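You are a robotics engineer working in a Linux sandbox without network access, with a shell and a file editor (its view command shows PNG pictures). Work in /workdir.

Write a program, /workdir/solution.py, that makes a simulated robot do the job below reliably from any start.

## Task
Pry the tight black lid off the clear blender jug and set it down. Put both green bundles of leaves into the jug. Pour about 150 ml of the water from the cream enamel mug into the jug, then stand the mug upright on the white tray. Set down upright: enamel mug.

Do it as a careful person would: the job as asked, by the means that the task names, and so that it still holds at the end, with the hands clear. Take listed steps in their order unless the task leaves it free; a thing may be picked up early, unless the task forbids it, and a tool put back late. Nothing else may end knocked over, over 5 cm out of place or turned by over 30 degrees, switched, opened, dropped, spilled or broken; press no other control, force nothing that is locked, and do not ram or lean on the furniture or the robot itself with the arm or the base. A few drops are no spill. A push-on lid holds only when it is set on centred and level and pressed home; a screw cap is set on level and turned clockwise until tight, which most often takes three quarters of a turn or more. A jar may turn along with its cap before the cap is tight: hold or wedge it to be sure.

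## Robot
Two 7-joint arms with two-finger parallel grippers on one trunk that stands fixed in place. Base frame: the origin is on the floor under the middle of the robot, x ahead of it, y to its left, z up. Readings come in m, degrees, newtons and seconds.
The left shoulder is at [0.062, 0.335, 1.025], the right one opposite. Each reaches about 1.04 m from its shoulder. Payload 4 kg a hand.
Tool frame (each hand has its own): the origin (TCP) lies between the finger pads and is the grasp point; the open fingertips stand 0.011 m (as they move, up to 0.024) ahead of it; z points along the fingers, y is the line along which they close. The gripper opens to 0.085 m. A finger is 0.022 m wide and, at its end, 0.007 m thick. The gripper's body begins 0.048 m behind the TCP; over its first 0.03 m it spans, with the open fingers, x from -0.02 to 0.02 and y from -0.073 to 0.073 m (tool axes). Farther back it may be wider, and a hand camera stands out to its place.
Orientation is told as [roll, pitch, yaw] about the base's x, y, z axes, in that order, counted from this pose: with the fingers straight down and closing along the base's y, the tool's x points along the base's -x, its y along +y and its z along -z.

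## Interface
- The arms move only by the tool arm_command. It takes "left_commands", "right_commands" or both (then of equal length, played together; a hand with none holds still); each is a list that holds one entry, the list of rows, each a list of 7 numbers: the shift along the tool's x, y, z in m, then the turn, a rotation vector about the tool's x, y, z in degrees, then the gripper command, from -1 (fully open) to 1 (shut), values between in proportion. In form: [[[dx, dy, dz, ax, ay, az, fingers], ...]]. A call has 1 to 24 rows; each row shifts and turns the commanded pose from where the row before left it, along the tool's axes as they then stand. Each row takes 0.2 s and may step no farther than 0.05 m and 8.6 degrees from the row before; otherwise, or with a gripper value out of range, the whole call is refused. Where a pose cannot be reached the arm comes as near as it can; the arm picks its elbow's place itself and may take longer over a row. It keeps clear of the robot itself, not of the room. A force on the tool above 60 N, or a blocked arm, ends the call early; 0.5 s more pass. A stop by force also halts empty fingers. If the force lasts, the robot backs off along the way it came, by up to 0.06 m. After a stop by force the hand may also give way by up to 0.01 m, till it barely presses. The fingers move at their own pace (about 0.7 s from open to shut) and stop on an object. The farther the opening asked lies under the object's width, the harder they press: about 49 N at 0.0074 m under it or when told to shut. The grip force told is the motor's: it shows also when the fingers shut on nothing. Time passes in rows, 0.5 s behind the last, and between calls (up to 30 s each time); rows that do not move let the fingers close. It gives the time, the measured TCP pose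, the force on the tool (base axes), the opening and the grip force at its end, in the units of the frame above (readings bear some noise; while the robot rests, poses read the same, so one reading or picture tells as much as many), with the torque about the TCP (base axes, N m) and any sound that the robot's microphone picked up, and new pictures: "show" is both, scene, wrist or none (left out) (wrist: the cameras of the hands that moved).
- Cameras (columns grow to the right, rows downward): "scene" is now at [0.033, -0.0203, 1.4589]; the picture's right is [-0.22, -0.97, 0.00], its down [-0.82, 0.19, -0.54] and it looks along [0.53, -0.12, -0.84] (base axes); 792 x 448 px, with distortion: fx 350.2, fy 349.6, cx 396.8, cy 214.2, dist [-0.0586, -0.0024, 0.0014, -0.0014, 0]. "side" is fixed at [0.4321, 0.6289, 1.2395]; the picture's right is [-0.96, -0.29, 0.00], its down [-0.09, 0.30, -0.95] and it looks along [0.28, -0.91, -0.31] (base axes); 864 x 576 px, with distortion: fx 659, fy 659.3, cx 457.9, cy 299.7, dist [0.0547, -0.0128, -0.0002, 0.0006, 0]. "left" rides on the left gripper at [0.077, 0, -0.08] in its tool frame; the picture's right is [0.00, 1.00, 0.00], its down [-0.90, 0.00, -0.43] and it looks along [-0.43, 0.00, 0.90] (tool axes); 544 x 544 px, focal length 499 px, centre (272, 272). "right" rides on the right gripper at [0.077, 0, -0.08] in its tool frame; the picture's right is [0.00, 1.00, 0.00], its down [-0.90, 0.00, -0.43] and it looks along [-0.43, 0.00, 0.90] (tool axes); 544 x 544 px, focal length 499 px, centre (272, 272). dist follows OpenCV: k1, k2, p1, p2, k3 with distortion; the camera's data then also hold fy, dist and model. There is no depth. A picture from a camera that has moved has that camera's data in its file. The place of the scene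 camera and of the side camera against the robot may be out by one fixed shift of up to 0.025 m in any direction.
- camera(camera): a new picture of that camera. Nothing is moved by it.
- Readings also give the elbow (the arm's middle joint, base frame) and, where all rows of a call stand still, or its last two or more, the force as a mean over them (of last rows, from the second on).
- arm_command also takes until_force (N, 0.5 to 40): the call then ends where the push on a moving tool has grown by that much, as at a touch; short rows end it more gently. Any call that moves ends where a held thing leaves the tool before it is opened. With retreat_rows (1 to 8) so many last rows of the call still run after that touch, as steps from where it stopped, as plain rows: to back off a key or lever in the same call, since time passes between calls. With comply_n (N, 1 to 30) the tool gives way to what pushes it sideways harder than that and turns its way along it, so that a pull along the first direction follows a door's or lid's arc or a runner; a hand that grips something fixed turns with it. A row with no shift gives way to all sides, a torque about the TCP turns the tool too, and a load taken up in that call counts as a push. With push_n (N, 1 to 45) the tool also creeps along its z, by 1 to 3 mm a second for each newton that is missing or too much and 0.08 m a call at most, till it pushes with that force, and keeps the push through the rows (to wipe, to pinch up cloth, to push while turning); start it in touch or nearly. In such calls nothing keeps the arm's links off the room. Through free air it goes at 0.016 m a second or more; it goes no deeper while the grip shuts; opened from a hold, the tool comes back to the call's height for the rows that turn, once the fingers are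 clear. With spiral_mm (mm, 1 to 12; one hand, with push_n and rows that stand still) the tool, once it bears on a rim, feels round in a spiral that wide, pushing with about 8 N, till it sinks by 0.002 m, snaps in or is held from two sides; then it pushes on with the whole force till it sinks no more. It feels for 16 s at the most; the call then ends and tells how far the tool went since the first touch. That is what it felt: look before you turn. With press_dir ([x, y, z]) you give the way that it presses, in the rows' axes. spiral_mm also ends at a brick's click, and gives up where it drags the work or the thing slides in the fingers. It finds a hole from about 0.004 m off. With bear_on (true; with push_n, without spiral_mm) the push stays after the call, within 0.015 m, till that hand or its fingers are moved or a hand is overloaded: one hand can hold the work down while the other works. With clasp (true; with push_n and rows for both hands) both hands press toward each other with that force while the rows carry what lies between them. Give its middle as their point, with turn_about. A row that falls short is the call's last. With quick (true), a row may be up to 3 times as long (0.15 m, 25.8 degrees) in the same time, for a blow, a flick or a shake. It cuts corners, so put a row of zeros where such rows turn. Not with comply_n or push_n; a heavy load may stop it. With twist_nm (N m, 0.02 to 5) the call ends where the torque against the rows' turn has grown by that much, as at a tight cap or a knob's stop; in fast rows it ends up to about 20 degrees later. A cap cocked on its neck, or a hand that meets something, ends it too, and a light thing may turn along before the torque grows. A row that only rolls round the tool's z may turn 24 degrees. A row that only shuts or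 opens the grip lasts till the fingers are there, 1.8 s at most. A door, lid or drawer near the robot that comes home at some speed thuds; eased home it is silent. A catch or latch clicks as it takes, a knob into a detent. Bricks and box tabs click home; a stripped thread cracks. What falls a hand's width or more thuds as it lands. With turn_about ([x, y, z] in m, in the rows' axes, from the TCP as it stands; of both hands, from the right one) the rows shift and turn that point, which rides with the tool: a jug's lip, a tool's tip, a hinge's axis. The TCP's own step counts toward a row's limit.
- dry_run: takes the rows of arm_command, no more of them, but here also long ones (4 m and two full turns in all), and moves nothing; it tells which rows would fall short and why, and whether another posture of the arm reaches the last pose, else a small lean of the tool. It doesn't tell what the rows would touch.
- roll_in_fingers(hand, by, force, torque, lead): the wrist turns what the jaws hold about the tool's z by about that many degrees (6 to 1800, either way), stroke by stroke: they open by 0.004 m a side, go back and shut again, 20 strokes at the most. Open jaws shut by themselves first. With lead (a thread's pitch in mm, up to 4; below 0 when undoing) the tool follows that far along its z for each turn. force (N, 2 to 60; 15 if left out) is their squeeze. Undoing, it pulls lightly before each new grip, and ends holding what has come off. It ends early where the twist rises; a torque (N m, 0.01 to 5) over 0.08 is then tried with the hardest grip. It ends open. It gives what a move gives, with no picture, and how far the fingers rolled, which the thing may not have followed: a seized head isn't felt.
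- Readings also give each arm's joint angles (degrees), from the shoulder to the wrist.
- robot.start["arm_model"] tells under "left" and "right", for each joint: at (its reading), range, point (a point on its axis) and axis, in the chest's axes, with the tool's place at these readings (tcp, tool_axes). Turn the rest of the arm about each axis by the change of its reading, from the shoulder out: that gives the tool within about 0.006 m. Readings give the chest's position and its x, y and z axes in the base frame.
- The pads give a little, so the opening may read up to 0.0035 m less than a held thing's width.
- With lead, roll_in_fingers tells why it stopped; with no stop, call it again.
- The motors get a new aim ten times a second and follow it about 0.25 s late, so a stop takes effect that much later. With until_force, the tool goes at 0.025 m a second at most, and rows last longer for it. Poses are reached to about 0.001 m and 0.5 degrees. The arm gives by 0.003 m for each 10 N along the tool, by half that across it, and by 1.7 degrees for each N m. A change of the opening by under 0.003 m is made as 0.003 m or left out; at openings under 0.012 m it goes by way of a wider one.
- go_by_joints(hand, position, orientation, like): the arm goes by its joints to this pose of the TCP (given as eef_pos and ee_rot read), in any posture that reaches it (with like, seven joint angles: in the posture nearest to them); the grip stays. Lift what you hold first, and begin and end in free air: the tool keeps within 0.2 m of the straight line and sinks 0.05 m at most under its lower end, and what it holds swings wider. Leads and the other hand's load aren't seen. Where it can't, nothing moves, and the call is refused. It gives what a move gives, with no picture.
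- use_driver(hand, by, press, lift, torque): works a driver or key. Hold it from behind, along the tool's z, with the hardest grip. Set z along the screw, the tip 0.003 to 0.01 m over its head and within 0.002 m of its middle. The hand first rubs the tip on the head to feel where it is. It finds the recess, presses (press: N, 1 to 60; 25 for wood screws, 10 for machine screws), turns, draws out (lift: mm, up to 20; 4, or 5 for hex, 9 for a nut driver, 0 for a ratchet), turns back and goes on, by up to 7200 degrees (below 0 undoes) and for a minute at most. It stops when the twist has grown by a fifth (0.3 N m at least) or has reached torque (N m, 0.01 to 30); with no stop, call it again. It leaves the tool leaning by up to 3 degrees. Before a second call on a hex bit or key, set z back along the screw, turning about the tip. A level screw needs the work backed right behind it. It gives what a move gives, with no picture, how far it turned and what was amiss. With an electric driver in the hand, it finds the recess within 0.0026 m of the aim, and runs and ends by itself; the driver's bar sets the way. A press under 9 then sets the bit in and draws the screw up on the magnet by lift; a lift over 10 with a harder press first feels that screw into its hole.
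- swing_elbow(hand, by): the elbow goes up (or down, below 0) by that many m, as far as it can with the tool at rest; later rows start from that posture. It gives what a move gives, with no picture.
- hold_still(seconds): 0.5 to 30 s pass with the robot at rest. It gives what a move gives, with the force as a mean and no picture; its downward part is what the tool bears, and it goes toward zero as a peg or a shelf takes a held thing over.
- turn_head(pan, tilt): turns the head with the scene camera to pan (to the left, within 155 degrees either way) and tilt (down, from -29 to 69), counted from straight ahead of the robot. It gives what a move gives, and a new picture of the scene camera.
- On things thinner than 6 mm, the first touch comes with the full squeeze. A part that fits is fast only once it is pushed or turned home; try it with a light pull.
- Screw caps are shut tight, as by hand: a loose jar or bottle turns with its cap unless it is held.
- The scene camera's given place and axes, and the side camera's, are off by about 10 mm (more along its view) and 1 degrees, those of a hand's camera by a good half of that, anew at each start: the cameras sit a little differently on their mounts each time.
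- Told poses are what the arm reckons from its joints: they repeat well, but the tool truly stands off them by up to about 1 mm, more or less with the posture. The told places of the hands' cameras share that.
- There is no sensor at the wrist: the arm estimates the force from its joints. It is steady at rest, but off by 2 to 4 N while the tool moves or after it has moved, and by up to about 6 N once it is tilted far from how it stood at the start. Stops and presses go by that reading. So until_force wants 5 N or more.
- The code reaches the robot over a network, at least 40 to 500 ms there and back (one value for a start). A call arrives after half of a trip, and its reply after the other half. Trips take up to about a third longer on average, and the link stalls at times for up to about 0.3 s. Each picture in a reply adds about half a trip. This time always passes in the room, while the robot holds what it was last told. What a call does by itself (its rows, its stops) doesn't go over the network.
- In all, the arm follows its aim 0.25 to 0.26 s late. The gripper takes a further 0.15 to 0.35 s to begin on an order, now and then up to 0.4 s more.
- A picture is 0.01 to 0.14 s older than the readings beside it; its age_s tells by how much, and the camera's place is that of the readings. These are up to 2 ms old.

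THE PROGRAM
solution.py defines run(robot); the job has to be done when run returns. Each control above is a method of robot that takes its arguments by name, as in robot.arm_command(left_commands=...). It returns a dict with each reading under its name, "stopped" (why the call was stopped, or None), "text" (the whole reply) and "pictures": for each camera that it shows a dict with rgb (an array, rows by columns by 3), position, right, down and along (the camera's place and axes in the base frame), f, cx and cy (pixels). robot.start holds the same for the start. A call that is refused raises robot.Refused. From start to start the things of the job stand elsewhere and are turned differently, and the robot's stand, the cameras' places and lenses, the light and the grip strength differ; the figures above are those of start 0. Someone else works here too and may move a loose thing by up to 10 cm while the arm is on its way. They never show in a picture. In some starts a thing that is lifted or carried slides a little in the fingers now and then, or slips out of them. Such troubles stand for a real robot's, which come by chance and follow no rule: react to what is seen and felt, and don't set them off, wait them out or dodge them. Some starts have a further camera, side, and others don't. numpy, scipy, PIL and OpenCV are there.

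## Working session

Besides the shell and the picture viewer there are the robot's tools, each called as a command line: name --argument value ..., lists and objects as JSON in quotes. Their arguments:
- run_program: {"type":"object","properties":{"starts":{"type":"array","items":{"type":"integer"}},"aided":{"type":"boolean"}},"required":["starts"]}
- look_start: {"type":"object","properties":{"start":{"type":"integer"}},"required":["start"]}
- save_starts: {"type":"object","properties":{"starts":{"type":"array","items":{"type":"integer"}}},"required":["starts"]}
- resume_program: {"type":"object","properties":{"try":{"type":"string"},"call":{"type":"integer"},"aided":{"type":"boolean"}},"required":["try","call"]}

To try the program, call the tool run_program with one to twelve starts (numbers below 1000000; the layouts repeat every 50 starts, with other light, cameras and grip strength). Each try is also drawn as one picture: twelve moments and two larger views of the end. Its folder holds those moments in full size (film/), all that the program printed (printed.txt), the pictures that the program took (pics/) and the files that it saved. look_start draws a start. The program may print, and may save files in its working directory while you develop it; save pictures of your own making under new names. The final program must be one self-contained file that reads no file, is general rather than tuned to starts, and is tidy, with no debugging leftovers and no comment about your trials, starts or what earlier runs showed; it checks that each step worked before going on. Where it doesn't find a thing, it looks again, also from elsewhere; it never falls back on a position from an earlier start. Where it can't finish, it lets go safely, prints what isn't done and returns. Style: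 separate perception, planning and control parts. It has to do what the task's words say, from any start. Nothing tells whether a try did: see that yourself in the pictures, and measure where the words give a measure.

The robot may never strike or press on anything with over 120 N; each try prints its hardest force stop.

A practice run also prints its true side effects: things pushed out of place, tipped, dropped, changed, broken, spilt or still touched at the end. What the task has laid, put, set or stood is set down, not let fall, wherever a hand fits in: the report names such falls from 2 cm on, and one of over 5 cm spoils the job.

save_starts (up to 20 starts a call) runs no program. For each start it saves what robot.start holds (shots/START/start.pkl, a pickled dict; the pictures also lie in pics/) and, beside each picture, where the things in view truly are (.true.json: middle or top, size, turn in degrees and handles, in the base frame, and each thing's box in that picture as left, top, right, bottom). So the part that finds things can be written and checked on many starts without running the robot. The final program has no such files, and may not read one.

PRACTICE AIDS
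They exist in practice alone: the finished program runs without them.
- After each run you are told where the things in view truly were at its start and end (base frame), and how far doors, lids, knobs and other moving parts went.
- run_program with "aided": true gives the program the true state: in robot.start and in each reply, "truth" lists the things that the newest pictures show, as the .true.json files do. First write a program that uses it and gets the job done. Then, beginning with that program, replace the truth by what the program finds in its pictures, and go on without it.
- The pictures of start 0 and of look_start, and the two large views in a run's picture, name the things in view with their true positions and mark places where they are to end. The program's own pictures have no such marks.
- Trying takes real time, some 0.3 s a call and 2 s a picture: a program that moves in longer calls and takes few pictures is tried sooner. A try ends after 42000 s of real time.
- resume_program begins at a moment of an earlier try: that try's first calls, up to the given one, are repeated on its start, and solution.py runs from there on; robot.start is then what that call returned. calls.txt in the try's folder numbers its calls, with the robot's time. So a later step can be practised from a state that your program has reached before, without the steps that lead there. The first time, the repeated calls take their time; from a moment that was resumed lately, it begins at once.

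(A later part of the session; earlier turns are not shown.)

```bash
cd /workdir && cat src/c_perc.py
```

```text
# ======================================================================================
# Perception
# ======================================================================================

class View:
    """A picture with its camera; mount_error corrects the camera's told pose."""

    def __init__(self, picture, mount_error=np.eye(4)):
        self.rgb = cv2.GaussianBlur(np.asarray(picture["rgb"], np.float32), (0, 0), 0.7) + 6
        self.light = np.log(self.rgb.mean(axis=2))
        red, green, blue = np.log(np.moveaxis(self.rgb, 2, 0))
        self.leaf = np.clip(np.minimum(green - blue - 0.3, 2 * (green - red + 0.06)) / 0.15, 0, 1)
        self.wood = np.clip(np.minimum(red - blue - 0.6, 2 * (red - green - 0.08)) / 0.15, 0, 1)
        axes = np.column_stack([picture["right"], picture["down"], picture["along"]])
        self.pose = make_pose(picture["position"], Rotation.from_matrix(axes).as_matrix()) @ mount_error
        self.eye = self.pose[:3, 3]
        self.focal = np.array([picture["f"], picture.get("fy", picture["f"])])
        self.centre = np.array([picture["cx"], picture["cy"]]) - 0.5
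        self.radial = np.array(picture.get("dist", [0.0, 0.0])[:2])

    def project(self, points):
        local = (points - self.eye) @ self.pose[:3, :3]
        flat = local[..., :2] / np.maximum(local[..., 2:], 1e-3)
        if self.radial.any():
            square = np.minimum(flat[..., :1] ** 2 + flat[..., 1:] ** 2, 2.2)
            flat = flat * (1 + square * (self.radial[0] + square * self.radial[1]))
        return self.centre + self.focal * flat

    def sample(self, image, points):
        """The image's values where the points show; NaN outside the picture."""
        pixels = np.clip(self.project(points), -9, 9999).astype(np.float32)
        rows = pixels.reshape(-1, pixels.shape[-2], 2)
        values = [cv2.remap(image, rows[first:first + 30000], None, cv2.INTER_LINEAR,
                            borderMode=cv2.BORDER_CONSTANT, borderValue=(np.nan,) * 4)
                  for first in range(0, len(rows), 30000)]
        return np.concatenate(values).reshape(pixels.shape[:-1] + image.shape[2:])

    def contrast(self, brighter, darker, softness=0.2, image=None):
        """From -1 to 1 for each pair of points: how clearly the first is the brighter."""
        image = self.light if image is None else image
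        step = self.sample(image, brighter) - self.sample(image, darker)
        return np.nan_to_num(step / (np.abs(step) + softness))


def grid(*axes):
    return np.stack(np.meshgrid(*axes, indexing="ij"), -1).reshape(-1, len(axes))


def ticks(middle, span, pitch):
    return middle + pitch * np.arange(-round(span / pitch), round(span / pitch) + 1)


def best_of(score, trials):
    """The row of trials that scores highest, and its score."""
    scores = np.concatenate([score(trials[first:first + 4000]) for first in range(0, len(trials), 4000)])
    return trials[np.argmax(scores)], float(scores.max())


def climb(score, guess, pitches, rounds=4):
    """Refine a guess on ever finer grids."""
    value = 0.0
    for pitch in np.outer(0.5 ** np.arange(rounds), pitches):
        guess, value = best_of(score, grid(*[ticks(g, 3 * p, p) for g, p in zip(guess, pitch)]))
    return guess, value


def circle(radius, z, angles):
    angles = np.radians(angles)
    return np.stack(np.broadcast_arrays(radius * np.cos(angles), radius * np.sin(angles), z), -1)


def laid_out(points, places):
    """Points of a thing at each of the places, given as rows (x, y) or (x, y, yaw)."""
    yaw = np.radians(places[:, 2:]) if places.shape[1] > 2 else 0.0
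    x = places[:, :1] + np.cos(yaw) * points[:, 0] - np.sin(yaw) * points[:, 1]
    y = places[:, 1:2] + np.sin(yaw) * points[:, 0] + np.cos(yaw) * points[:, 1]
    return np.stack([x, y, np.broadcast_to(points[:, 2], x.shape)], -1)


def edge_score(view, brighter, darker, softness=0.2, image=None):
    """A score for places of a thing that shows these pairs of brighter and darker points."""
    return lambda places: view.contrast(laid_out(brighter, places), laid_out(darker, places),
                                        softness, image).mean(axis=-1)


def seen_from(view, score):
    """The score for round things, whose points are given with x away from the camera."""
    def turned(places):
        away = places - view.eye[:2]
        return score(np.column_stack([places, np.degrees(np.arctan2(away[:, 1], away[:, 0]))]))

    return turned


def outline(half, heights, spread):
    """Points round a rectangle that has been grown by spread; the corners are left out."""
    long, short = np.linspace(-0.85, 0.85, 9) * half[0], np.linspace(-0.8, 0.8, 6) * half[1]
    sides = [grid(long, [-half[1] - spread, half[1] + spread], heights),
             grid([-half[0] - spread, half[0] + spread], short, heights)]
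    return np.vstack(sides)


def around(near, span, pitch):
    return grid(ticks(near[0], span[0], pitch), ticks(near[1], span[1], pitch))


def fingertip_marks(picture):
    """Innermost column and top row of the two finger pads, seen dark against the floor."""
    gray = cv2.GaussianBlur(np.asarray(picture["rgb"], np.float32).mean(axis=2), (0, 0), 1.0)
    height, width = gray.shape
    floor = np.median(gray[height * 5 // 8:height * 7 // 8, width * 3 // 8:width * 5 // 8])
    dark = cv2.morphologyEx(np.uint8(gray < 0.5 * floor), cv2.MORPH_OPEN, np.ones((5, 5), np.uint8))
    dark[:height * 9 // 16] = 0
    labels = cv2.connectedComponents(dark)[1]
    marks = []
    for inward, half in ((1, labels[:, :width // 2]), (-1, labels[:, width // 2:])):
        low = half[-40:][half[-40:] > 0]
        if len(low) < 500:
            return None
        rows, columns = np.nonzero(labels == np.bincount(low).argmax())
        inner = np.sort(inward * columns)[-12:].mean() * inward
        marks += [inner + 0.5 * inward, np.sort(rows[np.abs(columns - inner) < 35])[:5].mean() - 0.5]
    return np.array(marks)


def fit_mount_error(shots):
    """How the hand's camera sits off its told pose, from (picture, tool pose, gap) shots.

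    The corners of the pads give the shift; the pads' long edges add the tilt."""
    shots = [(View(picture), tool, gap, fingertip_marks(picture)) for picture, tool, gap in shots]
    shots = [shot for shot in shots if shot[3] is not None]
    edges = []

    def as_pose(values):
        return make_pose(values[:3], Rotation.from_rotvec(values[3:], degrees=True).as_matrix())

    def pixels(view, tool, values, points):
        seen_as = view.pose @ np.linalg.inv(view.pose @ as_pose(values)) @ tool
        return view.project(transform(seen_as, np.array(points)))

    def misses(values):
        errors = [values / [0.004, 0.004, 0.006, 0.6, 0.6, 0.6]]
        for view, tool, gap, marks in shots:
            corners = [(x, side * gap / 2, fingertip_reach(gap) + z)
                       for side in (-1, 1) for x, z in PAD_CORNERS]
            errors.append((pixels(view, tool, values, corners)[range(4), [0, 1, 0, 1]] - marks) / 1.0)
        for view, tool, ends, found in edges:
            a, b = pixels(view, tool, values, ends)
            along = unit(b - a)
            errors.append((found - a) @ [along[1], -along[0]] / 0.6)
        return np.concatenate(errors)

    def fit(values):
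        return least_squares(misses, values, x_scale=[0.004] * 3 + [0.6] * 3, loss="soft_l1").x

    values = fit(np.zeros(6))
    for (view, tool, gap, _), side in itertools.product(shots, (-1, 1)):
        ends = [(PAD_EDGE_X, side * gap / 2, fingertip_reach(gap) - back) for back in (0.006, 0.034)]
        gray, found = view.rgb.mean(axis=2), []
        for column, row in np.linspace(*pixels(view, tool, values, ends), 24).round().astype(int):
            if 0 <= row < gray.shape[0] and 8 <= column < gray.shape[1] - 8:
                rise = np.clip(-side * np.diff(gray[row, column - 8:column + 9]), 0, None) ** 2
                found.append((column - 7.5 + rise @ np.arange(16) / (rise.sum() + 1e-6), row))
        edges.append((view, tool, ends, np.reshape(found, (-1, 2))))
    return as_pose(fit(values))


ALL_ROUND = np.arange(0, 360, 7.5)


def find_counter_front(view):
    """x of the dark counter's front edge, from that edge and the pale wall behind it."""
    def points(spread):
        along = np.arange(-0.45, 0.45, 0.02)
        return np.vstack([grid([-spread], along, [COUNTER_Z]),
                          grid([COUNTER_DEPTH], along, [COUNTER_Z + spread])])

    trials = grid(np.arange(0.35, 0.75, 0.002), [0.0])
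    return best_of(edge_score(view, points(0.005), points(-0.005), 0.4), trials)[0][0]


def find_oven_side(view, front):
    """y of the black oven's side, from its foot and its rear edge against the wall."""
    def points(spread):
        return np.vstack([grid([OVEN_BACK], [spread], np.arange(0.80, 1.0, 0.005)),
                          grid(np.arange(OVEN_FRONT + 0.02, OVEN_BACK - 0.05, 0.01), [spread], [COUNTER_Z])])

    shadows = np.minimum(view.light, np.percentile(view.light, 25))
    edges = [edge_score(view, points(0.005), points(-inside), 0.4, shadows) for inside in (0.005, 0.03)]
    trials = grid([front], np.arange(-0.8, -0.3, 0.002))
    return best_of(lambda places: np.minimum(edges[0](places), edges[1](places)), trials)[0][1]


def find_rectangle(view, image, half, heights, near, span, yaws):
    """(x, y, yaw) of a rectangle that is bright in the image, and how clearly it shows."""
    def score(spread):
        return edge_score(view, outline(half, heights, -spread), outline(half, heights, spread), 0.4, image)

    trials = grid(ticks(near[0], span[0], 0.016), ticks(near[1], span[1], 0.016), yaws)
    guess, _ = best_of(score(0.014), trials)
    guess, _ = climb(score(0.007), guess, [0.005, 0.005, 2], 2)
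    return climb(score(0.003), guess, [0.002, 0.002, 0.6], 2)


def find_tray(view, near, span, yaws=np.arange(-90, 90, 6)):
    image = np.minimum(view.light + view.leaf, np.percentile(view.light, 70))
    return find_rectangle(view, image, TRAY_HALF, [TRAY_RIM_Z], near, span, yaws)


def find_box(view, near, span):
    return find_rectangle(view, view.wood, BOX_HALF, [COUNTER_Z, BOX_TOP_Z], near, span, [-6, 0, 6])


def spot_mug(view, near, span):
    """Roughly where the pale mug stands against the dark counter, and how clearly."""
    def points(spread):
        radius = MUG.rim_r + spread
        return np.vstack([grid([0], [-radius, radius], np.linspace(0.02, 0.08, 5)),
                          circle(radius, MUG.height + spread, np.arange(-60, 61, 20)),
                          circle(radius, -spread, np.arange(120, 241, 20))]) + COUNTER_Z * UP

    return best_of(seen_from(view, edge_score(view, points(-0.007), points(0.007), 0.4)),
                   around(near, span, 0.005))


def rim_marks(vessel, spread):
    """Points on a vessel's pale rim and, in step with them, points inside and outside it."""
    middle, inner, outer = (circle(vessel.rim_r + offset, vessel.height, ALL_ROUND)
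                            for offset in (-vessel.wall / 2, -vessel.wall - spread, spread))
    return np.vstack([middle, middle]), np.vstack([inner, outer])


def find_rim(view, vessel, near, span):
    """The foot of a vessel that stands near a point, by its rim, and how clearly that shows."""
    def score(spread):
        return edge_score(view, *(marks + near[2] * UP for marks in rim_marks(vessel, spread)), 0.12)

    guess, _ = best_of(score(0.003), around(near, span, 0.002))
    guess, clarity = climb(score(0.0015), guess, [0.001, 0.001])
    return at_height(guess, near[2]), clarity


def find_lid(view, near, span):
    """The middle of the lid's underside, by its pale knob, and how clearly that shows.

    The knob has to be brighter than the lid on every side, and the lid evenly dark."""
    angles, far_side, top_z = ALL_ROUND[::3], np.arange(-96, 97, 6), near[2] + LID_HEIGHT
    rings = [circle(0.012, top_z - 0.003, angles),
             circle(0.03, top_z - 0.01 + 0.01 * np.cos(np.radians(angles)), angles),
             circle(0.047, top_z - 0.02 + 0.005 * np.cos(np.radians(angles)), angles)]

    def rim(spread):
        return edge_score(view, circle(KNOB_TOP_R - spread, top_z, far_side),
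                          circle(KNOB_TOP_R + spread, top_z, far_side), 0.3)

    def blob(places):
        knob, inner, outer = (laid_out(ring, places) for ring in rings)
        weakest = np.sort(view.contrast(knob, inner, 0.3), axis=-1)[:, :5].mean(axis=-1)
        uneven = np.abs(view.contrast(inner, outer, 0.5)).mean(axis=-1)
        return np.minimum(weakest, rim(0.005)(places)) - uneven

    guess, clarity = best_of(seen_from(view, blob), around(near, span, 0.004))
    for spread in (0.004, 0.0015):
        guess, _ = climb(seen_from(view, rim(spread)), guess, [spread / 2] * 2, 3)
    return at_height(guess, near[2]), clarity


def find_handle(vessel, sightings):
    """The azimuth of a pale handle, from (view, foot) pairs, and its lead over any other."""
    azimuths, total = np.arange(360.0), 0
    for (view, foot), bar in itertools.product(sightings, vessel.bars[1:]):
        line = laid_out(np.linspace(*bar, 10)[1:-1] + foot[2] * UP, grid([foot[0]], [foot[1]], azimuths))
        across = np.cross(unit(line[:, -1:] - line[:, :1]), unit(line - view.eye))
        sides = [np.mean([view.contrast(line + inner * side, line + outer * side)
                          for inner, outer in ((0, 1.5), (0.6, 1.4))], axis=0)
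                 for side in (vessel.bar_r * unit(across), -vessel.bar_r * unit(across))]
        total += (np.clip(np.minimum(*sides), 0, 1) * np.linalg.norm(across, axis=-1)).mean(axis=1)
    total = ndimage.gaussian_filter1d(total, 1.5, mode="wrap")
    best = azimuths[np.argmax(total)]
    return wrap(best), total.max() - total[np.abs(wrap(azimuths - best)) > 15].max()


def find_bundles(view, near, span, jug, pitch=0.003):
    """(x, y, yaw) of each bundle that lies near a point and at its height, outside the jug."""
    xs, ys, z = ticks(near[0], span[0], pitch), ticks(near[1], span[1], pitch), near[2]
    spots = grid(xs, ys, [z]).reshape(len(xs), len(ys), 3)
    green = np.nan_to_num(view.sample(view.leaf, spots)) > 0.5
    for height in np.linspace(0.03, JUG.height + 0.03, 7):
        offsets = np.cross(jug[:3, 3] + height * UP - view.eye, unit(spots - view.eye))
        green &= np.linalg.norm(offsets, axis=-1) > JUG.rim_r
    core = spots[ndimage.distance_transform_edt(green) * pitch > 0.012]
    along = np.linspace(-0.05, 0.05, 7)

    def points(spread):
        end = BUNDLE_LENGTH / 2 + spread
        return np.vstack([grid(along, [-BUNDLE_R - spread, BUNDLE_R + spread], [z]),
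                          grid([-end, end], [-0.006, 0, 0.006], [z])])

    def score(places):
        edges = sum(edge_score(view, points(-spread), points(spread), 0.5, view.leaf)(places)
                    for spread in (0.003, 0.006, 0.01)) / 2
        return edges * np.nan_to_num(view.sample(view.leaf, laid_out(grid(along, [0], [z]), places))).mean(-1)

    found = []
    while len(core) * pitch ** 2 > 0.0006 and len(found) < 2:
        yaws, places = np.arange(-90, 90, 8), core[::1 + len(core) // 600, :2]
        trials = np.column_stack([np.repeat(places, len(yaws), axis=0), np.tile(yaws, len(places))])
        place, clarity = climb(score, best_of(score, trials)[0], [0.002, 0.002, 2], 2)
        if clarity < 0.3:
            break
        found.append(place)
        ends = laid_out(grid([-0.06, 0.06], [0], [z]), place[None])[0]
        core = core[Rod(*ends, BUNDLE_R + 0.008).distance(core) > 0]
    return found


def find_leaves(views, jug):
    """Points in and over the jug's mouth that look green in every view."""
    points = grid(ticks(0, 0.06, 0.004), ticks(0, 0.06, 0.004), ticks(JUG.height + 0.02, 0.05, 0.004))
    points = points[np.hypot(points[:, 0], points[:, 1]) < JUG.rim_r]
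    green = [view.sample(view.leaf, transform(jug, points)) > 0.5 for view in views]
    return points[np.all(green, axis=0)]


def fit_held_mug(view, expected):
    """The pose of the mug right under the hand's camera, by its rim, and how clearly it shows."""
    def poses(changes):
        moved = np.tile(np.eye(4), (len(changes), 1, 1))
        tilts = np.column_stack([changes[:, 3:], np.zeros(len(changes))])
        moved[:, :3, :3] = Rotation.from_rotvec(tilts, degrees=True).as_matrix()
        moved[:, :3, 3] = changes[:, :3] + MUG.height * (UP - moved[:, :3, 2])
        return expected @ moved

    def score(spread):
        marks = rim_marks(MUG, spread)
        return lambda changes: view.contrast(*(transform(poses(changes), points) for points in marks),
                                             0.12).mean(axis=-1)

    change, _ = best_of(score(0.002), grid(*[ticks(0, 0.008, 0.002)] * 2, ticks(0, 0.016, 0.002),
                                           *[ticks(0, 8, 4)] * 2))
    for spread, pitch in ((0.001, 0.001), (0.0005, 0.0004)):
        change, clarity = climb(score(spread), change, [pitch] * 3 + [pitch * 1500] * 2, 1)
    return poses(change[None])[0], clarity


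def find_water(view, mug):
    """Millilitres in the mug, by the bluish water's edge on the far wall, and its clarity."""
    depths = np.arange(MUG_FLOOR, MUG.height - 0.004, 0.0002)
    far_side = azimuth_of(mug[:3, 3] - view.eye) + np.arange(-60, 61, 2)
    middles = transform(mug, depths[:, None] * UP)
    wall = middles[:, None] + circle(MUG.rim_r - MUG.wall, 0, far_side)
    blueness = view.sample(np.log(view.rgb[..., 2] / view.rgb[..., 0]), wall)
    step = -ndimage.gaussian_filter1d(np.nan_to_num(blueness), 3, axis=0, order=1) * 7.5
    step = np.nanmedian(np.where(np.isnan(blueness), np.nan, step), axis=1)
    depth = depths[np.nanargmax(step)] - MUG_FLOOR
    return 1e6 * np.pi * (MUG.rim_r - MUG.wall) ** 2 * depth, np.nanmax(step)
```

```bash
cd /workdir && cat src/d_plan.py
```

```text
# ======================================================================================
# Planning: solids, the arm's model and path search
# ======================================================================================

@dataclass
class Box:
    pose: np.ndarray
    half: np.ndarray

    @classmethod
    def between(cls, low, high):
        low, high = np.array(low), np.array(high)
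        return cls(make_pose((low + high) / 2), (high - low) / 2)

    def distance(self, points):
        excess = np.abs((points - self.pose[:3, 3]) @ self.pose[:3, :3]) - self.half
        outside = np.maximum(excess, 0)
        deepest = np.maximum(np.maximum(excess[:, 0], excess[:, 1]), excess[:, 2])
        return np.sqrt(np.einsum("ij,ij->i", outside, outside)) + np.minimum(deepest, 0)


@dataclass
class Rod:
    start: np.ndarray
    end: np.ndarray
    radius: float

    def distance(self, points):
        span = np.subtract(self.end, self.start)
        offset = points - self.start
        offset = offset - np.clip(offset @ span / (span @ span), 0, 1)[:, None] * span
        return np.sqrt(np.einsum("ij,ij->i", offset, offset)) - self.radius


@dataclass
class Lathe:
    """A wall round an upright axis; its profile is a rod in (radius, height)."""
    axis: np.ndarray
    profile: Rod

    def distance(self, points):
        radius = np.hypot(points[:, 0] - self.axis[0], points[:, 1] - self.axis[1])
        return self.profile.distance(np.column_stack([radius, points[:, 2]]))


class Cloud:
    def __init__(self, points, radius):
        self.tree, self.radius = cKDTree(points), radius

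    def distance(self, points):
        return np.minimum(self.tree.query(points, distance_upper_bound=0.1)[0], 0.1) - self.radius


def clearance(centres, radii, solids):
    """Least distance from sets of balls (..., balls, 3) to the solids."""
    points = centres.reshape(-1, 3)
    nearest = np.full(len(points), 1.0)
    for solid in solids:
        np.minimum(nearest, solid.distance(points), out=nearest)
    return (nearest.reshape(centres.shape[:-1]) - radii).min(axis=-1)


def clearance_along(paths, balls, solids):
    """Least clearance of balls that ride along paths (..., poses, 4, 4)."""
    return clearance(transform(paths, balls[:, :3]), balls[:, 3], solids).min(axis=-1)


def fingertip_reach(opening):
    """How far the fingertips stand ahead of the TCP; they swing forward as they close."""
    return np.sqrt(0.0572 ** 2 - (0.0376 - (FULL_OPENING - opening) / 2) ** 2) - 0.0321


def hand_balls(opening):
    """Balls (x, y, z, radius) in the tool frame that cover gripper, camera and wrist."""
    tip, pad = fingertip_reach(opening), opening / 2
    finger = [(0.007, pad + 0.004, tip - 0.004, 0.0045), (0.006, pad + 0.005, tip - 0.014, 0.0055),
              (0.005, pad + 0.0075, tip - 0.026, 0.0075), (0.004, pad + 0.012, tip - 0.039, 0.0115),
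              (0.005, pad + 0.021, tip - 0.051, 0.012), (0.004, pad / 2 + 0.036, -0.056, 0.015),
              (0.0, 0.052, -0.078, 0.02), (0.0, 0.02, -0.072, 0.021)]
    balls = {(x * a, y * b, z, r) for x, y, z, r in finger for a in (1, -1) for b in (1, -1)}
    body = [(0, 0, -0.105, 0.041), (0, 0, -0.14, 0.046), (0, 0, -0.18, 0.052),
            (0, 0, -0.225, 0.054), (0, 0, -0.268, 0.058), (0, 0, -0.309, 0.068),
            (0.083, 0, -0.093, 0.025), (0.055, 0, -0.11, 0.018),
            (0.055, 0.025, -0.165, 0.028), (0.055, -0.025, -0.165, 0.028)]
    return np.array(sorted(balls) + body)


def carried(balls, pose):
    """Balls of a thing, restated in the frame in which the thing has this pose."""
    return np.column_stack([transform(pose, balls[:, :3]), balls[:, 3]])


class Arm:
    """Kinematics of one arm. All methods take whole arrays of postures or poses."""

    SWIVELS = np.radians([-75, -50, -25, 0, 25, 50, 75])
    LINK_RADIUS = 0.066
    HAND = 0.309               # from the wrist to the TCP
    WRIST_REACH = 0.732
    LEVER = 0.3                # metres that count as much as one radian

    def __init__(self, model, chest):
        self.low, self.high = np.array(model["range"], float).T
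        self.points, self.axes = np.array(model["point"]) + chest, unit(model["axis"])
        axes = Rotation.from_matrix(np.transpose(model["tool_axes"])).as_matrix()
        self.tool = make_pose(np.array(model["tcp"]) + chest, axes)
        self.points, self.axes, self.tool = self.forward(-np.array(model["at"], float))
        self.shoulder = self.points[1]

    def forward(self, joints):
        """A point on each joint's axis, the axes, and the tool's pose."""
        angles = np.radians(joints)[..., None, None]
        frame = np.broadcast_to(np.eye(4), joints.shape[:-1] + (4, 4))
        points, axes = [], []
        for index, (point, axis) in enumerate(zip(self.points, self.axes)):
            points.append(frame[..., :3, :3] @ point + frame[..., :3, 3])
            axes.append(frame[..., :3, :3] @ axis)
            twist = np.zeros((4, 4))
            twist[:3, :3] = np.cross(np.eye(3), axis)
            twist[:3, 3] = np.cross(point, axis)
            angle = angles[..., index, :, :]
            frame = frame @ (np.eye(4) + np.sin(angle) * twist + (1 - np.cos(angle)) * (twist @ twist))
        return np.stack(points, -2), np.stack(axes, -2), frame @ self.tool

    def postures(self, poses):
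        """Rough postures (poses, choices, 7) with various elbow places and both wrist bends."""
        upper, fore, hand = np.diff([*self.points[[1, 3, 5], 2], self.tool[2, 3]])
        reach = (poses[:, :3, 3] - hand * poses[:, :3, 2] - self.shoulder)[:, None]
        length = np.clip(np.linalg.norm(reach, axis=-1, keepdims=True), 0.15, upper + fore - 1e-4)
        line = unit(reach)
        aside = unit(np.cross(UP, line))
        outward = (np.cos(self.SWIVELS)[:, None] * np.cross(line, aside)
                   + np.sin(self.SWIVELS)[:, None] * aside)
        lift = np.arccos((upper ** 2 + length ** 2 - fore ** 2) / (2 * upper * length))
        bend = np.arccos((length ** 2 - upper ** 2 - fore ** 2) / (2 * upper * fore))
        hinge = np.cross(outward, line)

        def link_axes(angle):
            along = np.cos(angle) * line + np.sin(angle) * outward
            return np.stack([np.cross(hinge, along), hinge, along], -1)

        def ball_joint(axes):
            return np.degrees(np.stack([np.arctan2(axes[..., 1, 2], axes[..., 0, 2]),
                                        np.arccos(np.clip(axes[..., 2, 2], -1, 1)),
                                        np.arctan2(axes[..., 2, 1], -axes[..., 2, 0])], -1))

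        def mirrored(angles):
            return wrap(angles * [1, -1, 1] + [180, 0, 180])

        shoulder = ball_joint(link_axes(lift))
        shoulder = np.where(np.abs(shoulder[..., 2:]) > 120, mirrored(shoulder), shoulder)
        elbow = np.broadcast_to(np.degrees(bend), shoulder[..., :1].shape)
        wrist = ball_joint(np.swapaxes(link_axes(lift - bend), -1, -2)
                           @ poses[:, None, :3, :3] @ self.tool[:3, :3].T)
        branches = [np.concatenate([shoulder, elbow, angles], -1) for angles in (wrist, mirrored(wrist))]
        return np.concatenate(branches, 1) * np.round(self.axes[:, 1] + self.axes[:, 2])

    def converge(self, joints, poses, rounds):
        """Least joint motion toward the poses, as the robot makes it; also what is left."""
        for _ in range(rounds):
            points, axes, tool = self.forward(joints)
            error = np.concatenate([poses[..., :3, 3] - tool[..., :3, 3],
                                    self.LEVER * turn_between(tool, poses)], -1)
            columns = np.concatenate([np.cross(axes, tool[..., None, :3, 3] - points),
                                      self.LEVER * axes], -1)
            gram = np.swapaxes(columns, -1, -2) @ columns + 1e-5 * np.eye(6)
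            change = (columns @ np.linalg.solve(gram, error[..., None]))[..., 0]
            joints = joints + np.clip(np.degrees(change), -25, 25)
        return joints, np.linalg.norm(error, axis=-1)

    def track(self, joints, paths):
        """Postures along the paths (n, steps, 4, 4), and the worst miss on each."""
        postures, miss = [], 0
        for index in range(paths.shape[1]):
            joints, error = self.converge(joints, paths[:, index], 2 if index else 4)
            postures.append(joints)
            miss = np.maximum(miss, error)
        return np.stack(postures, 1), miss

    def slack(self, joints):
        """Degrees to the nearest joint limit; the elbow also has to stay bent."""
        room = np.minimum(joints - self.low, self.high - joints).min(axis=-1)
        return np.minimum(room, joints[..., 3] - 10)

    def strain(self, joints):
        """How far postures are from the easy ones, with the elbow up and ahead."""
        return (((joints[..., 2] / 150) ** 2 + (joints[..., 4] / 250) ** 2)
                + np.clip(10 - joints[..., 1], 0, None) / 60)

    def link_clearance(self, points, solids):
        shares = np.array([0.25, 0.5, 0.75, 1.0])[:, None]
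        shoulder, elbow, wrist = (points[..., None, index, :] for index in (1, 3, 5))
        centres = np.concatenate([shoulder + shares[1:] * (elbow - shoulder),
                                  elbow + shares[:3] * (wrist - elbow)], -2)
        return clearance(centres, self.LINK_RADIUS, solids)

    def solids(self, joints, opening):
        """This arm as an obstacle to the other."""
        points, _, tool = self.forward(joints)
        tip, pad = fingertip_reach(opening), opening / 2
        rods = [((0, 0, -0.309), (0, 0, -0.105), 0.055), ((0, -0.05, -0.07), (0, 0.05, -0.07), 0.025),
                ((0.08, 0, -0.09), (0.05, 0, -0.165), 0.035),
                ((0, pad, tip - 0.012), (0, pad + 0.015, -0.04), 0.016),
                ((0, -pad, tip - 0.012), (0, -pad - 0.015, -0.04), 0.016)]
        return ([Rod(points[1], points[3], 0.07), Rod(points[3], points[5], 0.07)]
                + [Rod(*transform(tool, np.array([a, b])), radius) for a, b, radius in rods])


@dataclass
class Option:
    """One way to do a step: the tool's key poses, how little it is liked, and its details."""
    keys: list
    cost: float = 0.0
    detail: object = None


@dataclass
class Plan:
    """An option that the arm can follow, from the posture first to the posture last."""
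    keys: list
    cost: float
    detail: object
    first: np.ndarray
    last: np.ndarray


def shortfall(value, wanted):
    return np.clip(1 - value / wanted, 0, None)


def search(arm, joints, options, balls, solids, from_here=False):
    """Yield the options that can be followed without a collision, as plans, good ones first.

    Each option begins in a posture of its own, or with from_here in the given one."""
    def within_reach(option):
        wrists = np.array([key[:3, 3] - Arm.HAND * key[:3, 2] for key in option.keys[from_here:]])
        return np.linalg.norm(wrists - arm.shoulder, axis=-1).max() < Arm.WRIST_REACH

    options = sorted(filter(within_reach, options), key=lambda option: option.cost)
    for first in range(0, len(options), 100):
        yield from try_options(arm, joints, options[first:first + 100], balls, solids, from_here)


def try_options(arm, joints, options, balls, solids, from_here):
    paths = densify(np.array([option.keys for option in options]), 0.025, 8)
    room = clearance_along(paths, balls, solids)
    cost = np.array([option.cost for option in options]) + shortfall(room, 0.015)
    free = np.flatnonzero(room > 0)
    if not len(free):
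        return []
    starts = np.tile(joints, (len(free), 1, 1)) if from_here else arm.postures(paths[free, 0])
    owner, starts = np.repeat(free, starts.shape[1]), starts.reshape(-1, 7)
    cost = cost[owner] + np.abs(starts - joints).mean(axis=1) / 150 + arm.strain(starts)
    trial = np.flatnonzero(arm.slack(starts) > (-90 if from_here else 6))
    trial = trial[np.argsort(cost[trial] + 1.5 * shortfall(arm.slack(starts[trial]), 30) ** 2)[:500]]
    if not len(trial):
        return []

    postures, miss = arm.track(starts[trial], paths[owner[trial]])
    slack = arm.slack(postures)[:, from_here:].min(axis=1)
    room = arm.link_clearance(arm.forward(postures)[0], solids).min(axis=1)
    total = cost[trial] + 1.5 * shortfall(slack, 30) ** 2 + 1.5 * shortfall(room, 0.06) ** 2
    plans = {}
    for index in np.argsort(total):
        if miss[index] < 0.008 and slack[index] > 4 and room[index] > 0:
            option = options[owner[trial[index]]]
            plans.setdefault(id(option), Plan(option.keys, total[index], option.detail,
                                              postures[index, 0], postures[index, -1]))
    return list(plans.values())


def find_route(arm, start, goal, balls, solids, random):
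    """Postures that lead from start to goal in free air, by way of two others; or None."""
    shares = np.linspace(0, 1, 13)[1:, None]
    best = np.linspace(start, goal, 4)[None]
    for spread in (0, 15, 35, 20, 10, 5):
        routes = np.repeat(best, 80 if spread else 1, axis=0)
        noise = random.normal(0, spread, (len(routes) - 1, 3, 7))
        routes[1:, 1:3] += noise[:, :1] * 0.8 + noise[:, 1:] * 0.6
        routes[:, 1:3] = np.clip(routes[:, 1:3], arm.low + 6, arm.high - 6)
        legs = np.diff(routes, axis=1)
        postures = (routes[:, :3, None] + shares * legs[:, :, None]).reshape(len(routes), -1, 7)
        points, _, tools = arm.forward(postures)
        room = np.minimum(clearance(transform(tools, balls[:, :3]), balls[:, 3], solids),
                          arm.link_clearance(points, solids))
        travel = np.linalg.norm(np.diff(tools[..., :3, 3], axis=1), axis=-1)
        cost = (30 * (shortfall(room[:, 1:], 0.05) ** 2 * (travel + 0.003)).sum(axis=1)
                + travel.sum(axis=1) + np.linalg.norm(legs, axis=-1).sum(axis=1) / 300
                + 100 * np.clip(-room.min(axis=1), 0, None))
        index = np.argmin(cost)
        best, room = routes[index][None], room[index]
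        if not spread and room.min() > min(0.035, room[0] - 0.002, room[-1] - 0.002):
            return [start, goal]
    return list(best[0]) if room.min() > min(0.005, room[0] - 0.001, room[-1] - 0.001) else None
```

```bash
cd /workdir && cat src/e_task.py
```

```text
# ======================================================================================
# Planning: the world's model, grips and paths
# ======================================================================================

BODY = [Box.between([-0.25, -0.5, 0], [0.25, 0.5, 0.77]),
        Rod(np.array([-0.03, 0, 0.7]), np.array([-0.03, 0, 1.5]), 0.09)]
KNOB_OPENING, HANDLE_OPENING, BUNDLE_OPENING, RIM_OPENING = 0.062, 0.042, 0.056, 0.02
BUNDLE_GRIP = 0.028            # from the grip to the bundle's near end
STEEPEST_POUR = 85.0


def handle_solids(vessel, pose):
    return [Rod(*transform(pose, np.array(bar)), vessel.bar_r) for bar in vessel.bars]


def wall_solid(vessel, pose):
    half = vessel.wall / 2
    profile = np.array([(vessel.foot_r, 0), (vessel.rim_r, vessel.height)]) + (-half, pose[2, 3] - half)
    return Lathe(pose[:2, 3], Rod(*profile, half))


def core_solid(vessel, pose):
    return Rod(*transform(pose, np.outer([0.04, vessel.height - 0.045], UP)), vessel.foot_r)


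def lid_solids(pose):
    z = pose[2, 3]
    return [Lathe(pose[:2, 3], Rod(np.array([0, z + 0.005]), np.array([LID_R - 0.005, z + 0.003]), 0.005)),
            Rod(*transform(pose, np.outer([0.012, 0.022], UP)), KNOB_R)]


def bundle_solid(pose):
    ends = np.outer([-1, 1], [BUNDLE_LENGTH / 2 - 0.022, 0, 0])
    return Rod(*transform(pose, ends), BUNDLE_R - 0.003)


def ring_of_balls(radius, z, size, count):
    centres = circle(radius - size, z, np.arange(count) * 360 / count)
    return np.column_stack([centres, np.full(count, size)])


def vessel_balls(vessel):
    levels = np.linspace(0.008, vessel.height - 0.008, round(vessel.height / 0.035) + 1)
    radii = np.interp(levels, [0, vessel.height], [vessel.foot_r, vessel.rim_r]) + 0.001
    rings = [ring_of_balls(radius, z, min(z, vessel.height - z, 0.025), 14 if z in levels[[0, -1]] else 7)
             for radius, z in zip(radii, levels)]
    handle = [(*point, vessel.bar_r + 0.001) for bar in vessel.bars for point in np.linspace(*bar, 4)[1:]]
    return np.vstack([*rings, handle])


JUG_BALLS, MUG_BALLS = vessel_balls(JUG), vessel_balls(MUG)
LID_BALLS = np.vstack([ring_of_balls(LID_R + 0.002, 0.008, 0.008, 20), ring_of_balls(0.035, 0.012, 0.012, 5)])
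BUNDLE_BALLS = np.array([(x, 0, 0, BUNDLE_R) for x in np.linspace(-0.056, 0.056, 6)])


@dataclass
class World:
    """What is known of the room, and the poses of the things that no hand holds."""
    front: float = 0.5
    oven_side: float = -0.44
    surveyed: bool = False
    tray: np.ndarray = None
    box: np.ndarray = None
    jug: np.ndarray = None
    mug: np.ndarray = None
    lid: np.ndarray = None     # once it lies apart from the jug
    lid_on: bool = True
    bundles: list = field(default_factory=list)
    leaves: np.ndarray = field(default_factory=lambda: np.zeros((0, 3)))     # in the jug's frame

    @property
    def seated_lid(self):
        return shifted(self.jug, JUG.height * UP)

    def solids(self, *without):
        front, side, wall = self.front, self.oven_side, self.front + COUNTER_DEPTH
        parts = {
            "counter": [Box.between([front, -2, 0], [2, 2, COUNTER_Z]),
                        Box.between([front - 0.045, -2, 0], [2, 2, COUNTER_Z - 0.04])],
            "wall": [Box.between([wall - 0.022, -2, 0], [2, 2, 3]),
                     Box.between([wall - 0.06, side, 0], [2, side + 0.3, 0.95])],
            "oven": [Box.between([front + OVEN_FRONT, -2, 0], [2, side, 1.26]),
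                     Box.between([front + 0.03, -2, 1.1], [2, side - 0.02, 1.17])]}
        if not self.surveyed:
            parts["unknown"] = [Box.between([front, -2, 0], [2, 2, 0.99])]
        if self.tray is not None:
            corners = transform(self.tray, np.array([(1, 1, 0), (1, -1, 0), (-1, -1, 0), (-1, 1, 0)])
                                * [*TRAY_HALF - 0.004, 0] + 0.008 * UP)
            parts["tray"] = [Box(self.tray, np.array([*TRAY_HALF, 0]))] + [
                Rod(corners[index - 1], corners[index], 0.004) for index in range(4)]
        if self.box is not None:
            parts["box"] = [Box(self.box, np.array([*BOX_HALF, BOX_TOP_Z - COUNTER_Z]))]
        for name, vessel, pose in (("jug", JUG, self.jug), ("mug", MUG, self.mug)):
            if pose is not None:
                parts[f"{name} wall"] = [wall_solid(vessel, pose)]
                parts[f"{name} inside"] = [core_solid(vessel, pose)]
                parts[f"{name} handle"] = handle_solids(vessel, pose)
        if self.jug is not None and self.lid_on:
            parts["jug lid"] = lid_solids(self.seated_lid)
        if self.jug is not None and len(self.leaves):
            parts["jug leaves"] = [Cloud(transform(self.jug, self.leaves), 0.002)]
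        if self.lid is not None:
            parts["lid"] = lid_solids(self.lid)
        parts["bundles"] = [bundle_solid(pose) for pose in self.bundles]
        return [solid for name, solids in parts.items() if not name.startswith(without) for solid in solids]

    def inside_tray(self, points):
        """How far points lie within the tray's outline; below zero outside it."""
        return -Box(self.tray, np.array([*TRAY_HALF, 1])).distance(np.atleast_2d(points))

    def on_surface(self, point):
        return at_height(point, TRAY_FLOOR_Z if self.inside_tray(at_height(point, 1)) > 0 else COUNTER_Z)

    def level_spots(self, radius):
        """Points where a foot of this radius stands wholly on the counter or on the tray."""
        spots = grid(self.front + np.arange(radius + 0.02, COUNTER_DEPTH - radius - 0.04, 0.015),
                     np.arange(self.oven_side + radius + 0.02, 0.4, 0.015), [COUNTER_Z])
        inside = self.inside_tray(spots)
        spots[inside > 0, 2] = TRAY_FLOOR_Z
        cords = ((spots[:, 0] + radius > self.front + COUNTER_DEPTH - 0.11)
                 & (spots[:, 1] - radius < self.oven_side + 0.25))
        return spots[((inside > radius + 0.025) | (inside < -radius - 0.012)) & ~cords]

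    def room_for(self, balls, poses, *without):
        """Clearance of a thing at each of the poses from all but what it stands on."""
        return clearance_along(poses[:, None], balls, self.solids("counter", "tray", *without))


def grip_at(point, axes, width, depth):
    """The tool's pose that has the point between its pads, depth behind the fingertips."""
    return make_pose(point - (fingertip_reach(width) - depth) * axes[:, 2], axes)


def approach(grips, distance):
    """Options that come along the fingers to each of the grips."""
    return [replace(grip, keys=[backed_off(grip.keys[0], distance), *grip.keys]) for grip in grips]


def look_options(target, distances, dips, azimuth=None):
    """Poses that put the target in the middle of the hand's picture; the first values are best."""
    options = []
    for distance, dip, toward in itertools.product(distances, dips, range(-90, 91, 15)):
        axes = tool_axes(toward, dip - CAMERA_DIP + 4)
        eye = target - distance * heading(toward, dip)
        cost = abs(dip - dips[0]) / 30 + 5 * abs(distance - distances[0])
        options.append(Option([make_pose(eye - axes @ CAMERA_PLACE, axes)],
                              cost + (0 if azimuth is None else abs(toward - azimuth) / 60)))
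    return options


def knob_grips(lid):
    grips = []
    for azimuth, dip in itertools.product(range(-120, 121, 15), (62, 75, 88, 50, 40)):
        depth = (0.015 - 0.011 * np.cos(np.radians(dip))) / np.sin(np.radians(dip))
        pose = grip_at(lid[:3, 3] + (LID_PLATE + 0.018) * UP, tool_axes(azimuth, dip), 2 * KNOB_R, depth)
        grips.append(Option([pose], max(62 - dip, 0) / 40))
    return grips


def handle_grips(jug):
    grips, inward = [], azimuth_of(jug[:3, 0]) + 180
    for swing, dip, z in itertools.product(range(-90, 91, 15), (20, 35, 10), (0.09, 0.11)):
        bar = transform(jug, np.array([(JUG.handle_r, 0, z)]))[0]
        pose = grip_at(bar, tool_axes(inward + swing, dip), 2 * JUG.bar_r, 0.015)
        grips.append(Option([pose], (swing / 90) ** 2 + abs(dip - 20) / 50 + 5 * (z - 0.09)))
    return grips


def rim_grips(jug):
    """Pinches on the jug's wall from above, leaning as the wall does."""
    grips, lean = [], np.degrees(np.arctan2(JUG.rim_r - JUG.foot_r, JUG.height))
    for azimuth, side, dip in itertools.product(range(-135, 136, 15), (-90, 90), (85, 70, 58, 46)):
        outward = heading(azimuth + side)
        axes = turn(np.cross(UP, outward), lean) @ tool_axes(azimuth, dip)
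        point = jug[:3, 3] + (JUG.rim_r - 0.002) * outward + (JUG.height - 0.008) * UP
        grips.append(Option([grip_at(point, axes, JUG.wall, 0.012)], (85 - dip) / 80))
    return grips


def mug_grips(mug):
    """Grips across the mug's body, as deep as the palm allows, reached from the side."""
    grips = []
    for azimuth, dip in itertools.product(range(-120, 91, 8), (15, 30, 45, 60, 75)):
        under_rim = (0.0485 - MUG.rim_r * np.cos(np.radians(dip))) / np.sin(np.radians(dip))
        pose = grip_at(mug[:3, 3] + (MUG.height - under_rim) * UP, tool_axes(azimuth, dip), 0.079, 0.010)
        for slope in {dip, 15}:
            hover = shifted(pose, -0.085 * heading(azimuth, slope))
            grips.append(Option([hover, pose], (dip - 15) / 60 + (slope - 15) / 100))
    return grips


def bundle_grips(bundle):
    """Slanting grips near either end; a bundle that lies askew turns as the fingers close.

    Each option's detail is the bundle's pose in the tool's frame, with x to its far end."""
    grips, fingers = [], hand_balls(BUNDLE_OPENING)
    floor = bundle[2, 3] - BUNDLE_R
    for end, skew, roll, dip in itertools.product((0, 180), (0, -14, 14, -28, 28, -40, 40),
                                                  (0, -12, 12, -24, 24), (28, 38, 48)):
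        azimuth, reach = azimuth_of(bundle[:3, 0]) + end, BUNDLE_LENGTH / 2 - BUNDLE_GRIP
        point, along = bundle[:3, 3] - reach * heading(azimuth), heading(azimuth + skew)
        pose = grip_at(point, turn(along, roll) @ tool_axes(azimuth + skew, dip), 0.038, 0.012)
        lowest = (transform(pose, fingers[:, :3])[:, 2] - fingers[:, 3]).min()
        pose = shifted(pose, max(floor + 0.004 - lowest, 0) * UP)
        held = np.linalg.inv(pose) @ make_pose(point + reach * along,
                                               turn(along, roll) @ turn(UP, azimuth + skew))
        hover = shifted(backed_off(pose, 0.045), 0.05 * UP)
        grips.append(Option([hover, pose], (skew / 30) ** 2 + (roll / 22) ** 2 + (dip - 28) / 50, held))
    return grips


def fitting_grips(world, bundle):
    """Those grips whose fingers miss the other bundle; the detail is (bundle, held pose)."""
    grips = bundle_grips(bundle)
    room = clearance_along(densify(np.array([grip.keys for grip in grips]), 0.012, 8), hand_balls(BUNDLE_OPENING),
                           [bundle_solid(pose) for pose in world.bundles if pose is not bundle])
    return [Option(grip.keys, grip.cost + 0.7 * shortfall(gap, 0.006), (bundle, grip.detail))
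            for grip, gap in zip(grips, room) if gap > -0.006]


def insertion_options(jug, held, azimuths, top_offset, foot_offset):
    """Ways to lower a held bundle into the jug, end first, with the camera underneath.

    The offsets are from the jug's axis, away from the wrist. The detail is that azimuth."""
    options = []
    for azimuth, top_z in itertools.product(azimuths, np.arange(0.004, 0.05, 0.008)):
        top = jug[:3, 3] + top_offset * heading(azimuth) + (JUG.height + top_z) * UP
        down = unit((foot_offset - top_offset) * heading(azimuth) - BUNDLE_LENGTH * UP)
        across = heading(azimuth - 90)
        deep = make_pose(top + BUNDLE_LENGTH / 2 * down, np.column_stack([down, across, np.cross(down, across)]))
        above = make_pose(at_height(deep[:3, 3] - top_offset / 2 * heading(azimuth),
                                    jug[2, 3] + JUG.height + BUNDLE_LENGTH / 2 + 0.02), deep[:3, :3])
        options.append(Option([pose @ np.linalg.inv(held) for pose in (above, deep)], 30 * top_z, azimuth))
    return options


def jug_paths(world, target):
    """Low ways for the jug to a target, as (cost, key poses), that keep clear of the rest."""
    source, solids = world.jug, world.solids("jug", "counter")
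    change = wrap(azimuth_of(target[:3, 0]) - azimuth_of(source[:3, 0]))
    squeeze = max(0.002 - world.room_for(JUG_BALLS, np.array([source, target]), "jug").min(), 0)
    paths = []
    for lift, share, aside in itertools.product((0.008, 0.024, 0.06), (0.5, 0, 1), (0, 0.05)):
        z = max(source[2, 3], target[2, 3]) + lift
        middle = at_height(source[:3, 3] + target[:3, 3], 2 * z) / 2 + [0, aside, 0]
        keys = [make_pose(at_height(source[:3, 3], z), source[:3, :3]),
                make_pose(middle, turn(UP, share * change) @ source[:3, :3]),
                make_pose(at_height(target[:3, 3], z), target[:3, :3])]
        room = clearance_along(densify(np.array(keys), 0.015, 8), JUG_BALLS, solids) + squeeze
        if room > 0:
            paths.append((10 * lift + 6 * aside + shortfall(room, 0.01) + 0.1 * (share != 0.5),
                          [source, *keys, target]))
    return sorted(paths, key=lambda path: path[0])[:2]


def carry_options(world, grips, opening, target):
    """Take the jug by one of the grips, carry it to the target, and draw back."""
    grips = approach(grips, 0.07)
    room = clearance_along(densify(np.array([grip.keys for grip in grips]), 0.008, 8), hand_balls(opening),
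                           [solid for solid in world.solids("jug wall", "jug inside", "jug lid")])
    options = []
    for (cost, path), index in itertools.product(jug_paths(world, target), np.flatnonzero(room > 0)):
        hover, grip = grips[index].keys
        keys = [pose @ np.linalg.inv(world.jug) @ grip for pose in path]
        options.append(Option([hover, *keys, backed_off(keys[-1], 0.07)],
                              cost + grips[index].cost + 2 * shortfall(room[index], 0.01), target))
    return options


def near_home(home):
    """Poses that count as the jug's own place, the nearest first."""
    return [make_pose(home[:3, 3] + offset, turn(UP, change) @ home[:3, :3])
            for offset in ([0, 0.004, 0], [-0.008, 0.015, 0]) for change in (0, -15, 15)]


def work_places(world, shoulder):
    """Poses for the jug within easy reach of this shoulder, the likeliest first."""
    here, yaw = world.jug[:3, 3], azimuth_of(world.jug[:3, 0])
    places = []
    for spot, change in itertools.product([here, *world.level_spots(JUG.foot_r)[::2]], range(-120, 121, 20)):
        reach, travel = distance_2d(spot, shoulder), distance_2d(spot, here)
        facing = wrap(yaw + change - azimuth_of(shoulder - spot))
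        if reach < 0.9 and abs(facing) < 110 and travel < 0.45:
            places.append((8 * max(reach - 0.78, 0) + (facing / 75) ** 2 + (change / 110) ** 2 + 2 * travel
                           + 0.8 * (spot[2] > here[2]) + 0.7 * bool(travel or change),
                           standing_pose(spot, yaw + change)))
    poses = np.array([pose for _, pose in places]).reshape(-1, 4, 4)
    room = world.room_for(JUG_BALLS, poses, "jug")
    cost = np.array([cost for cost, _ in places]) + shortfall(room, 0.05)
    chosen = []
    for index in np.argsort(cost):
        apart = (distance + angle / 700 for distance, angle in (separation(poses[index], pose) for pose in chosen))
        if (room[index] > 0.01 or np.allclose(poses[index], world.jug)) and all(gap > 0.04 for gap in apart):
            chosen.append(poses[index])
            yield poses[index]


def placing_options(start, held, places, carry_z, turns):
    """Carry a thing upright to just over one of the places, given as (cost, point).

    The last key is where the hand draws back to."""
    thing, options = start @ held, []
    raised = make_pose(at_height(thing[:3, 3], max(thing[2, 3], carry_z)), thing[:3, :3])
    for (cost, point), change in itertools.product(places, turns):
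        over = standing_pose(at_height(point, raised[2, 3]), azimuth_of(thing[:3, 0]) + change)
        low = make_pose(point + 0.012 * UP, over[:3, :3])
        keys = [pose @ np.linalg.inv(held) for pose in (raised, over, low)]
        options.append(Option([start, *keys, backed_off(keys[-1], 0.07)], cost + abs(change) / 150, point))
    return options


def lid_places(world, home):
    """Free spots for the lid, off the way that the jug takes home, and off the tray if possible."""
    spots = world.level_spots(LID_R - 0.01)
    room = world.room_for(LID_BALLS, np.array([make_pose(spot) for spot in spots]), "lid")
    way = Rod(world.jug[:3, 3], home[:3, 3] + 1e-6, 0.118).distance(spots)
    cost = (shortfall(room, 0.04) + 2 * shortfall(way, 0.04) + 2 * (spots[:, 2] > COUNTER_Z)
            + 2 * np.linalg.norm(spots - world.jug[:3, 3], axis=1) + 3 * np.clip(spots[:, 1] - world.jug[1, 3], 0, 1))
    return [(cost[index], spots[index]) for index in np.argsort(cost) if min(room[index], way[index]) > 0.008]


def mug_places(world):
    """Free spots on the tray, the ones well inside it and well over the counter first."""
    spots = world.level_spots(MUG.rim_r)
    spots = spots[spots[:, 2] > COUNTER_Z]
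    cost = (2 * shortfall(world.inside_tray(spots), 0.1) + 2 * shortfall(spots[:, 0] - world.front, 0.14)
            + 0.5 * np.abs(spots[:, 1] - 0.3))
    return list(zip(cost, spots))


def water_kept(tilt):
    """Millilitres that the mug can hold at this tilt."""
    radius = MUG.rim_r - MUG.wall
    from_lip = (np.arange(200) + 0.5) * radius / 100
    depth = np.clip(MUG.height - MUG_FLOOR - from_lip * np.tan(np.radians(tilt)), 0, None)
    return 1e6 * np.sum(depth * 2 * np.sqrt(from_lip * (2 * radius - from_lip))) * radius / 100


def tilt_keeping(millilitres):
    millilitres = np.clip(millilitres, water_kept(STEEPEST_POUR), water_kept(0))
    return brentq(lambda tilt: water_kept(tilt) - millilitres, 0, STEEPEST_POUR)


@dataclass
class Pour:
    """Tipping the mug toward an azimuth, with its lip kept close over a point of the jug's mouth."""
    point: np.ndarray
    azimuth: float
    mug_yaw: float
    held: np.ndarray

    def tool_pose(self, tilt):
        toward = heading(self.azimuth)
        tipping = turn(np.cross(UP, toward), tilt)
        drop = min(MUG.height * np.cos(np.radians(tilt)), 0.04 / np.tan(np.radians(max(tilt, 1))))
        foot = self.point + drop * UP - tipping @ (MUG.rim_r * toward + MUG.height * UP)
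        return make_pose(foot, tipping @ turn(UP, self.mug_yaw)) @ np.linalg.inv(self.held)


def pour_options(jug, start, held, tilt):
    """Carry the mug from the tool's pose start to over the jug and tip it by tilt."""
    mug, options = start @ held, []
    pointing = azimuth_of(np.cross(UP, start[:3, 1]))
    handle = azimuth_of(mug[:3, 0]) - pointing
    for azimuth, lip, height in itertools.product(range(-105, 31, 15), (90, -90, 65, -65, 35, -35, 0),
                                                  (0.01, 0.02, 0.032, 0.045, 0.06)):
        point = jug[:3, 3] - 0.02 * heading(azimuth + lip) + (JUG.height + height) * UP
        pour = Pour(point, azimuth + lip, azimuth + handle, held)
        keys = [pour.tool_pose(angle) for angle in (0, 25, 50, max(tilt, 51))]
        raised = make_pose(at_height(start[:3, 3], max(start[2, 3], keys[0][2, 3])), start[:3, :3])
        if abs(wrap(lip - handle)) > 50:
            options.append(Option([start, raised, *keys], 30 * height, pour))
    return options
```

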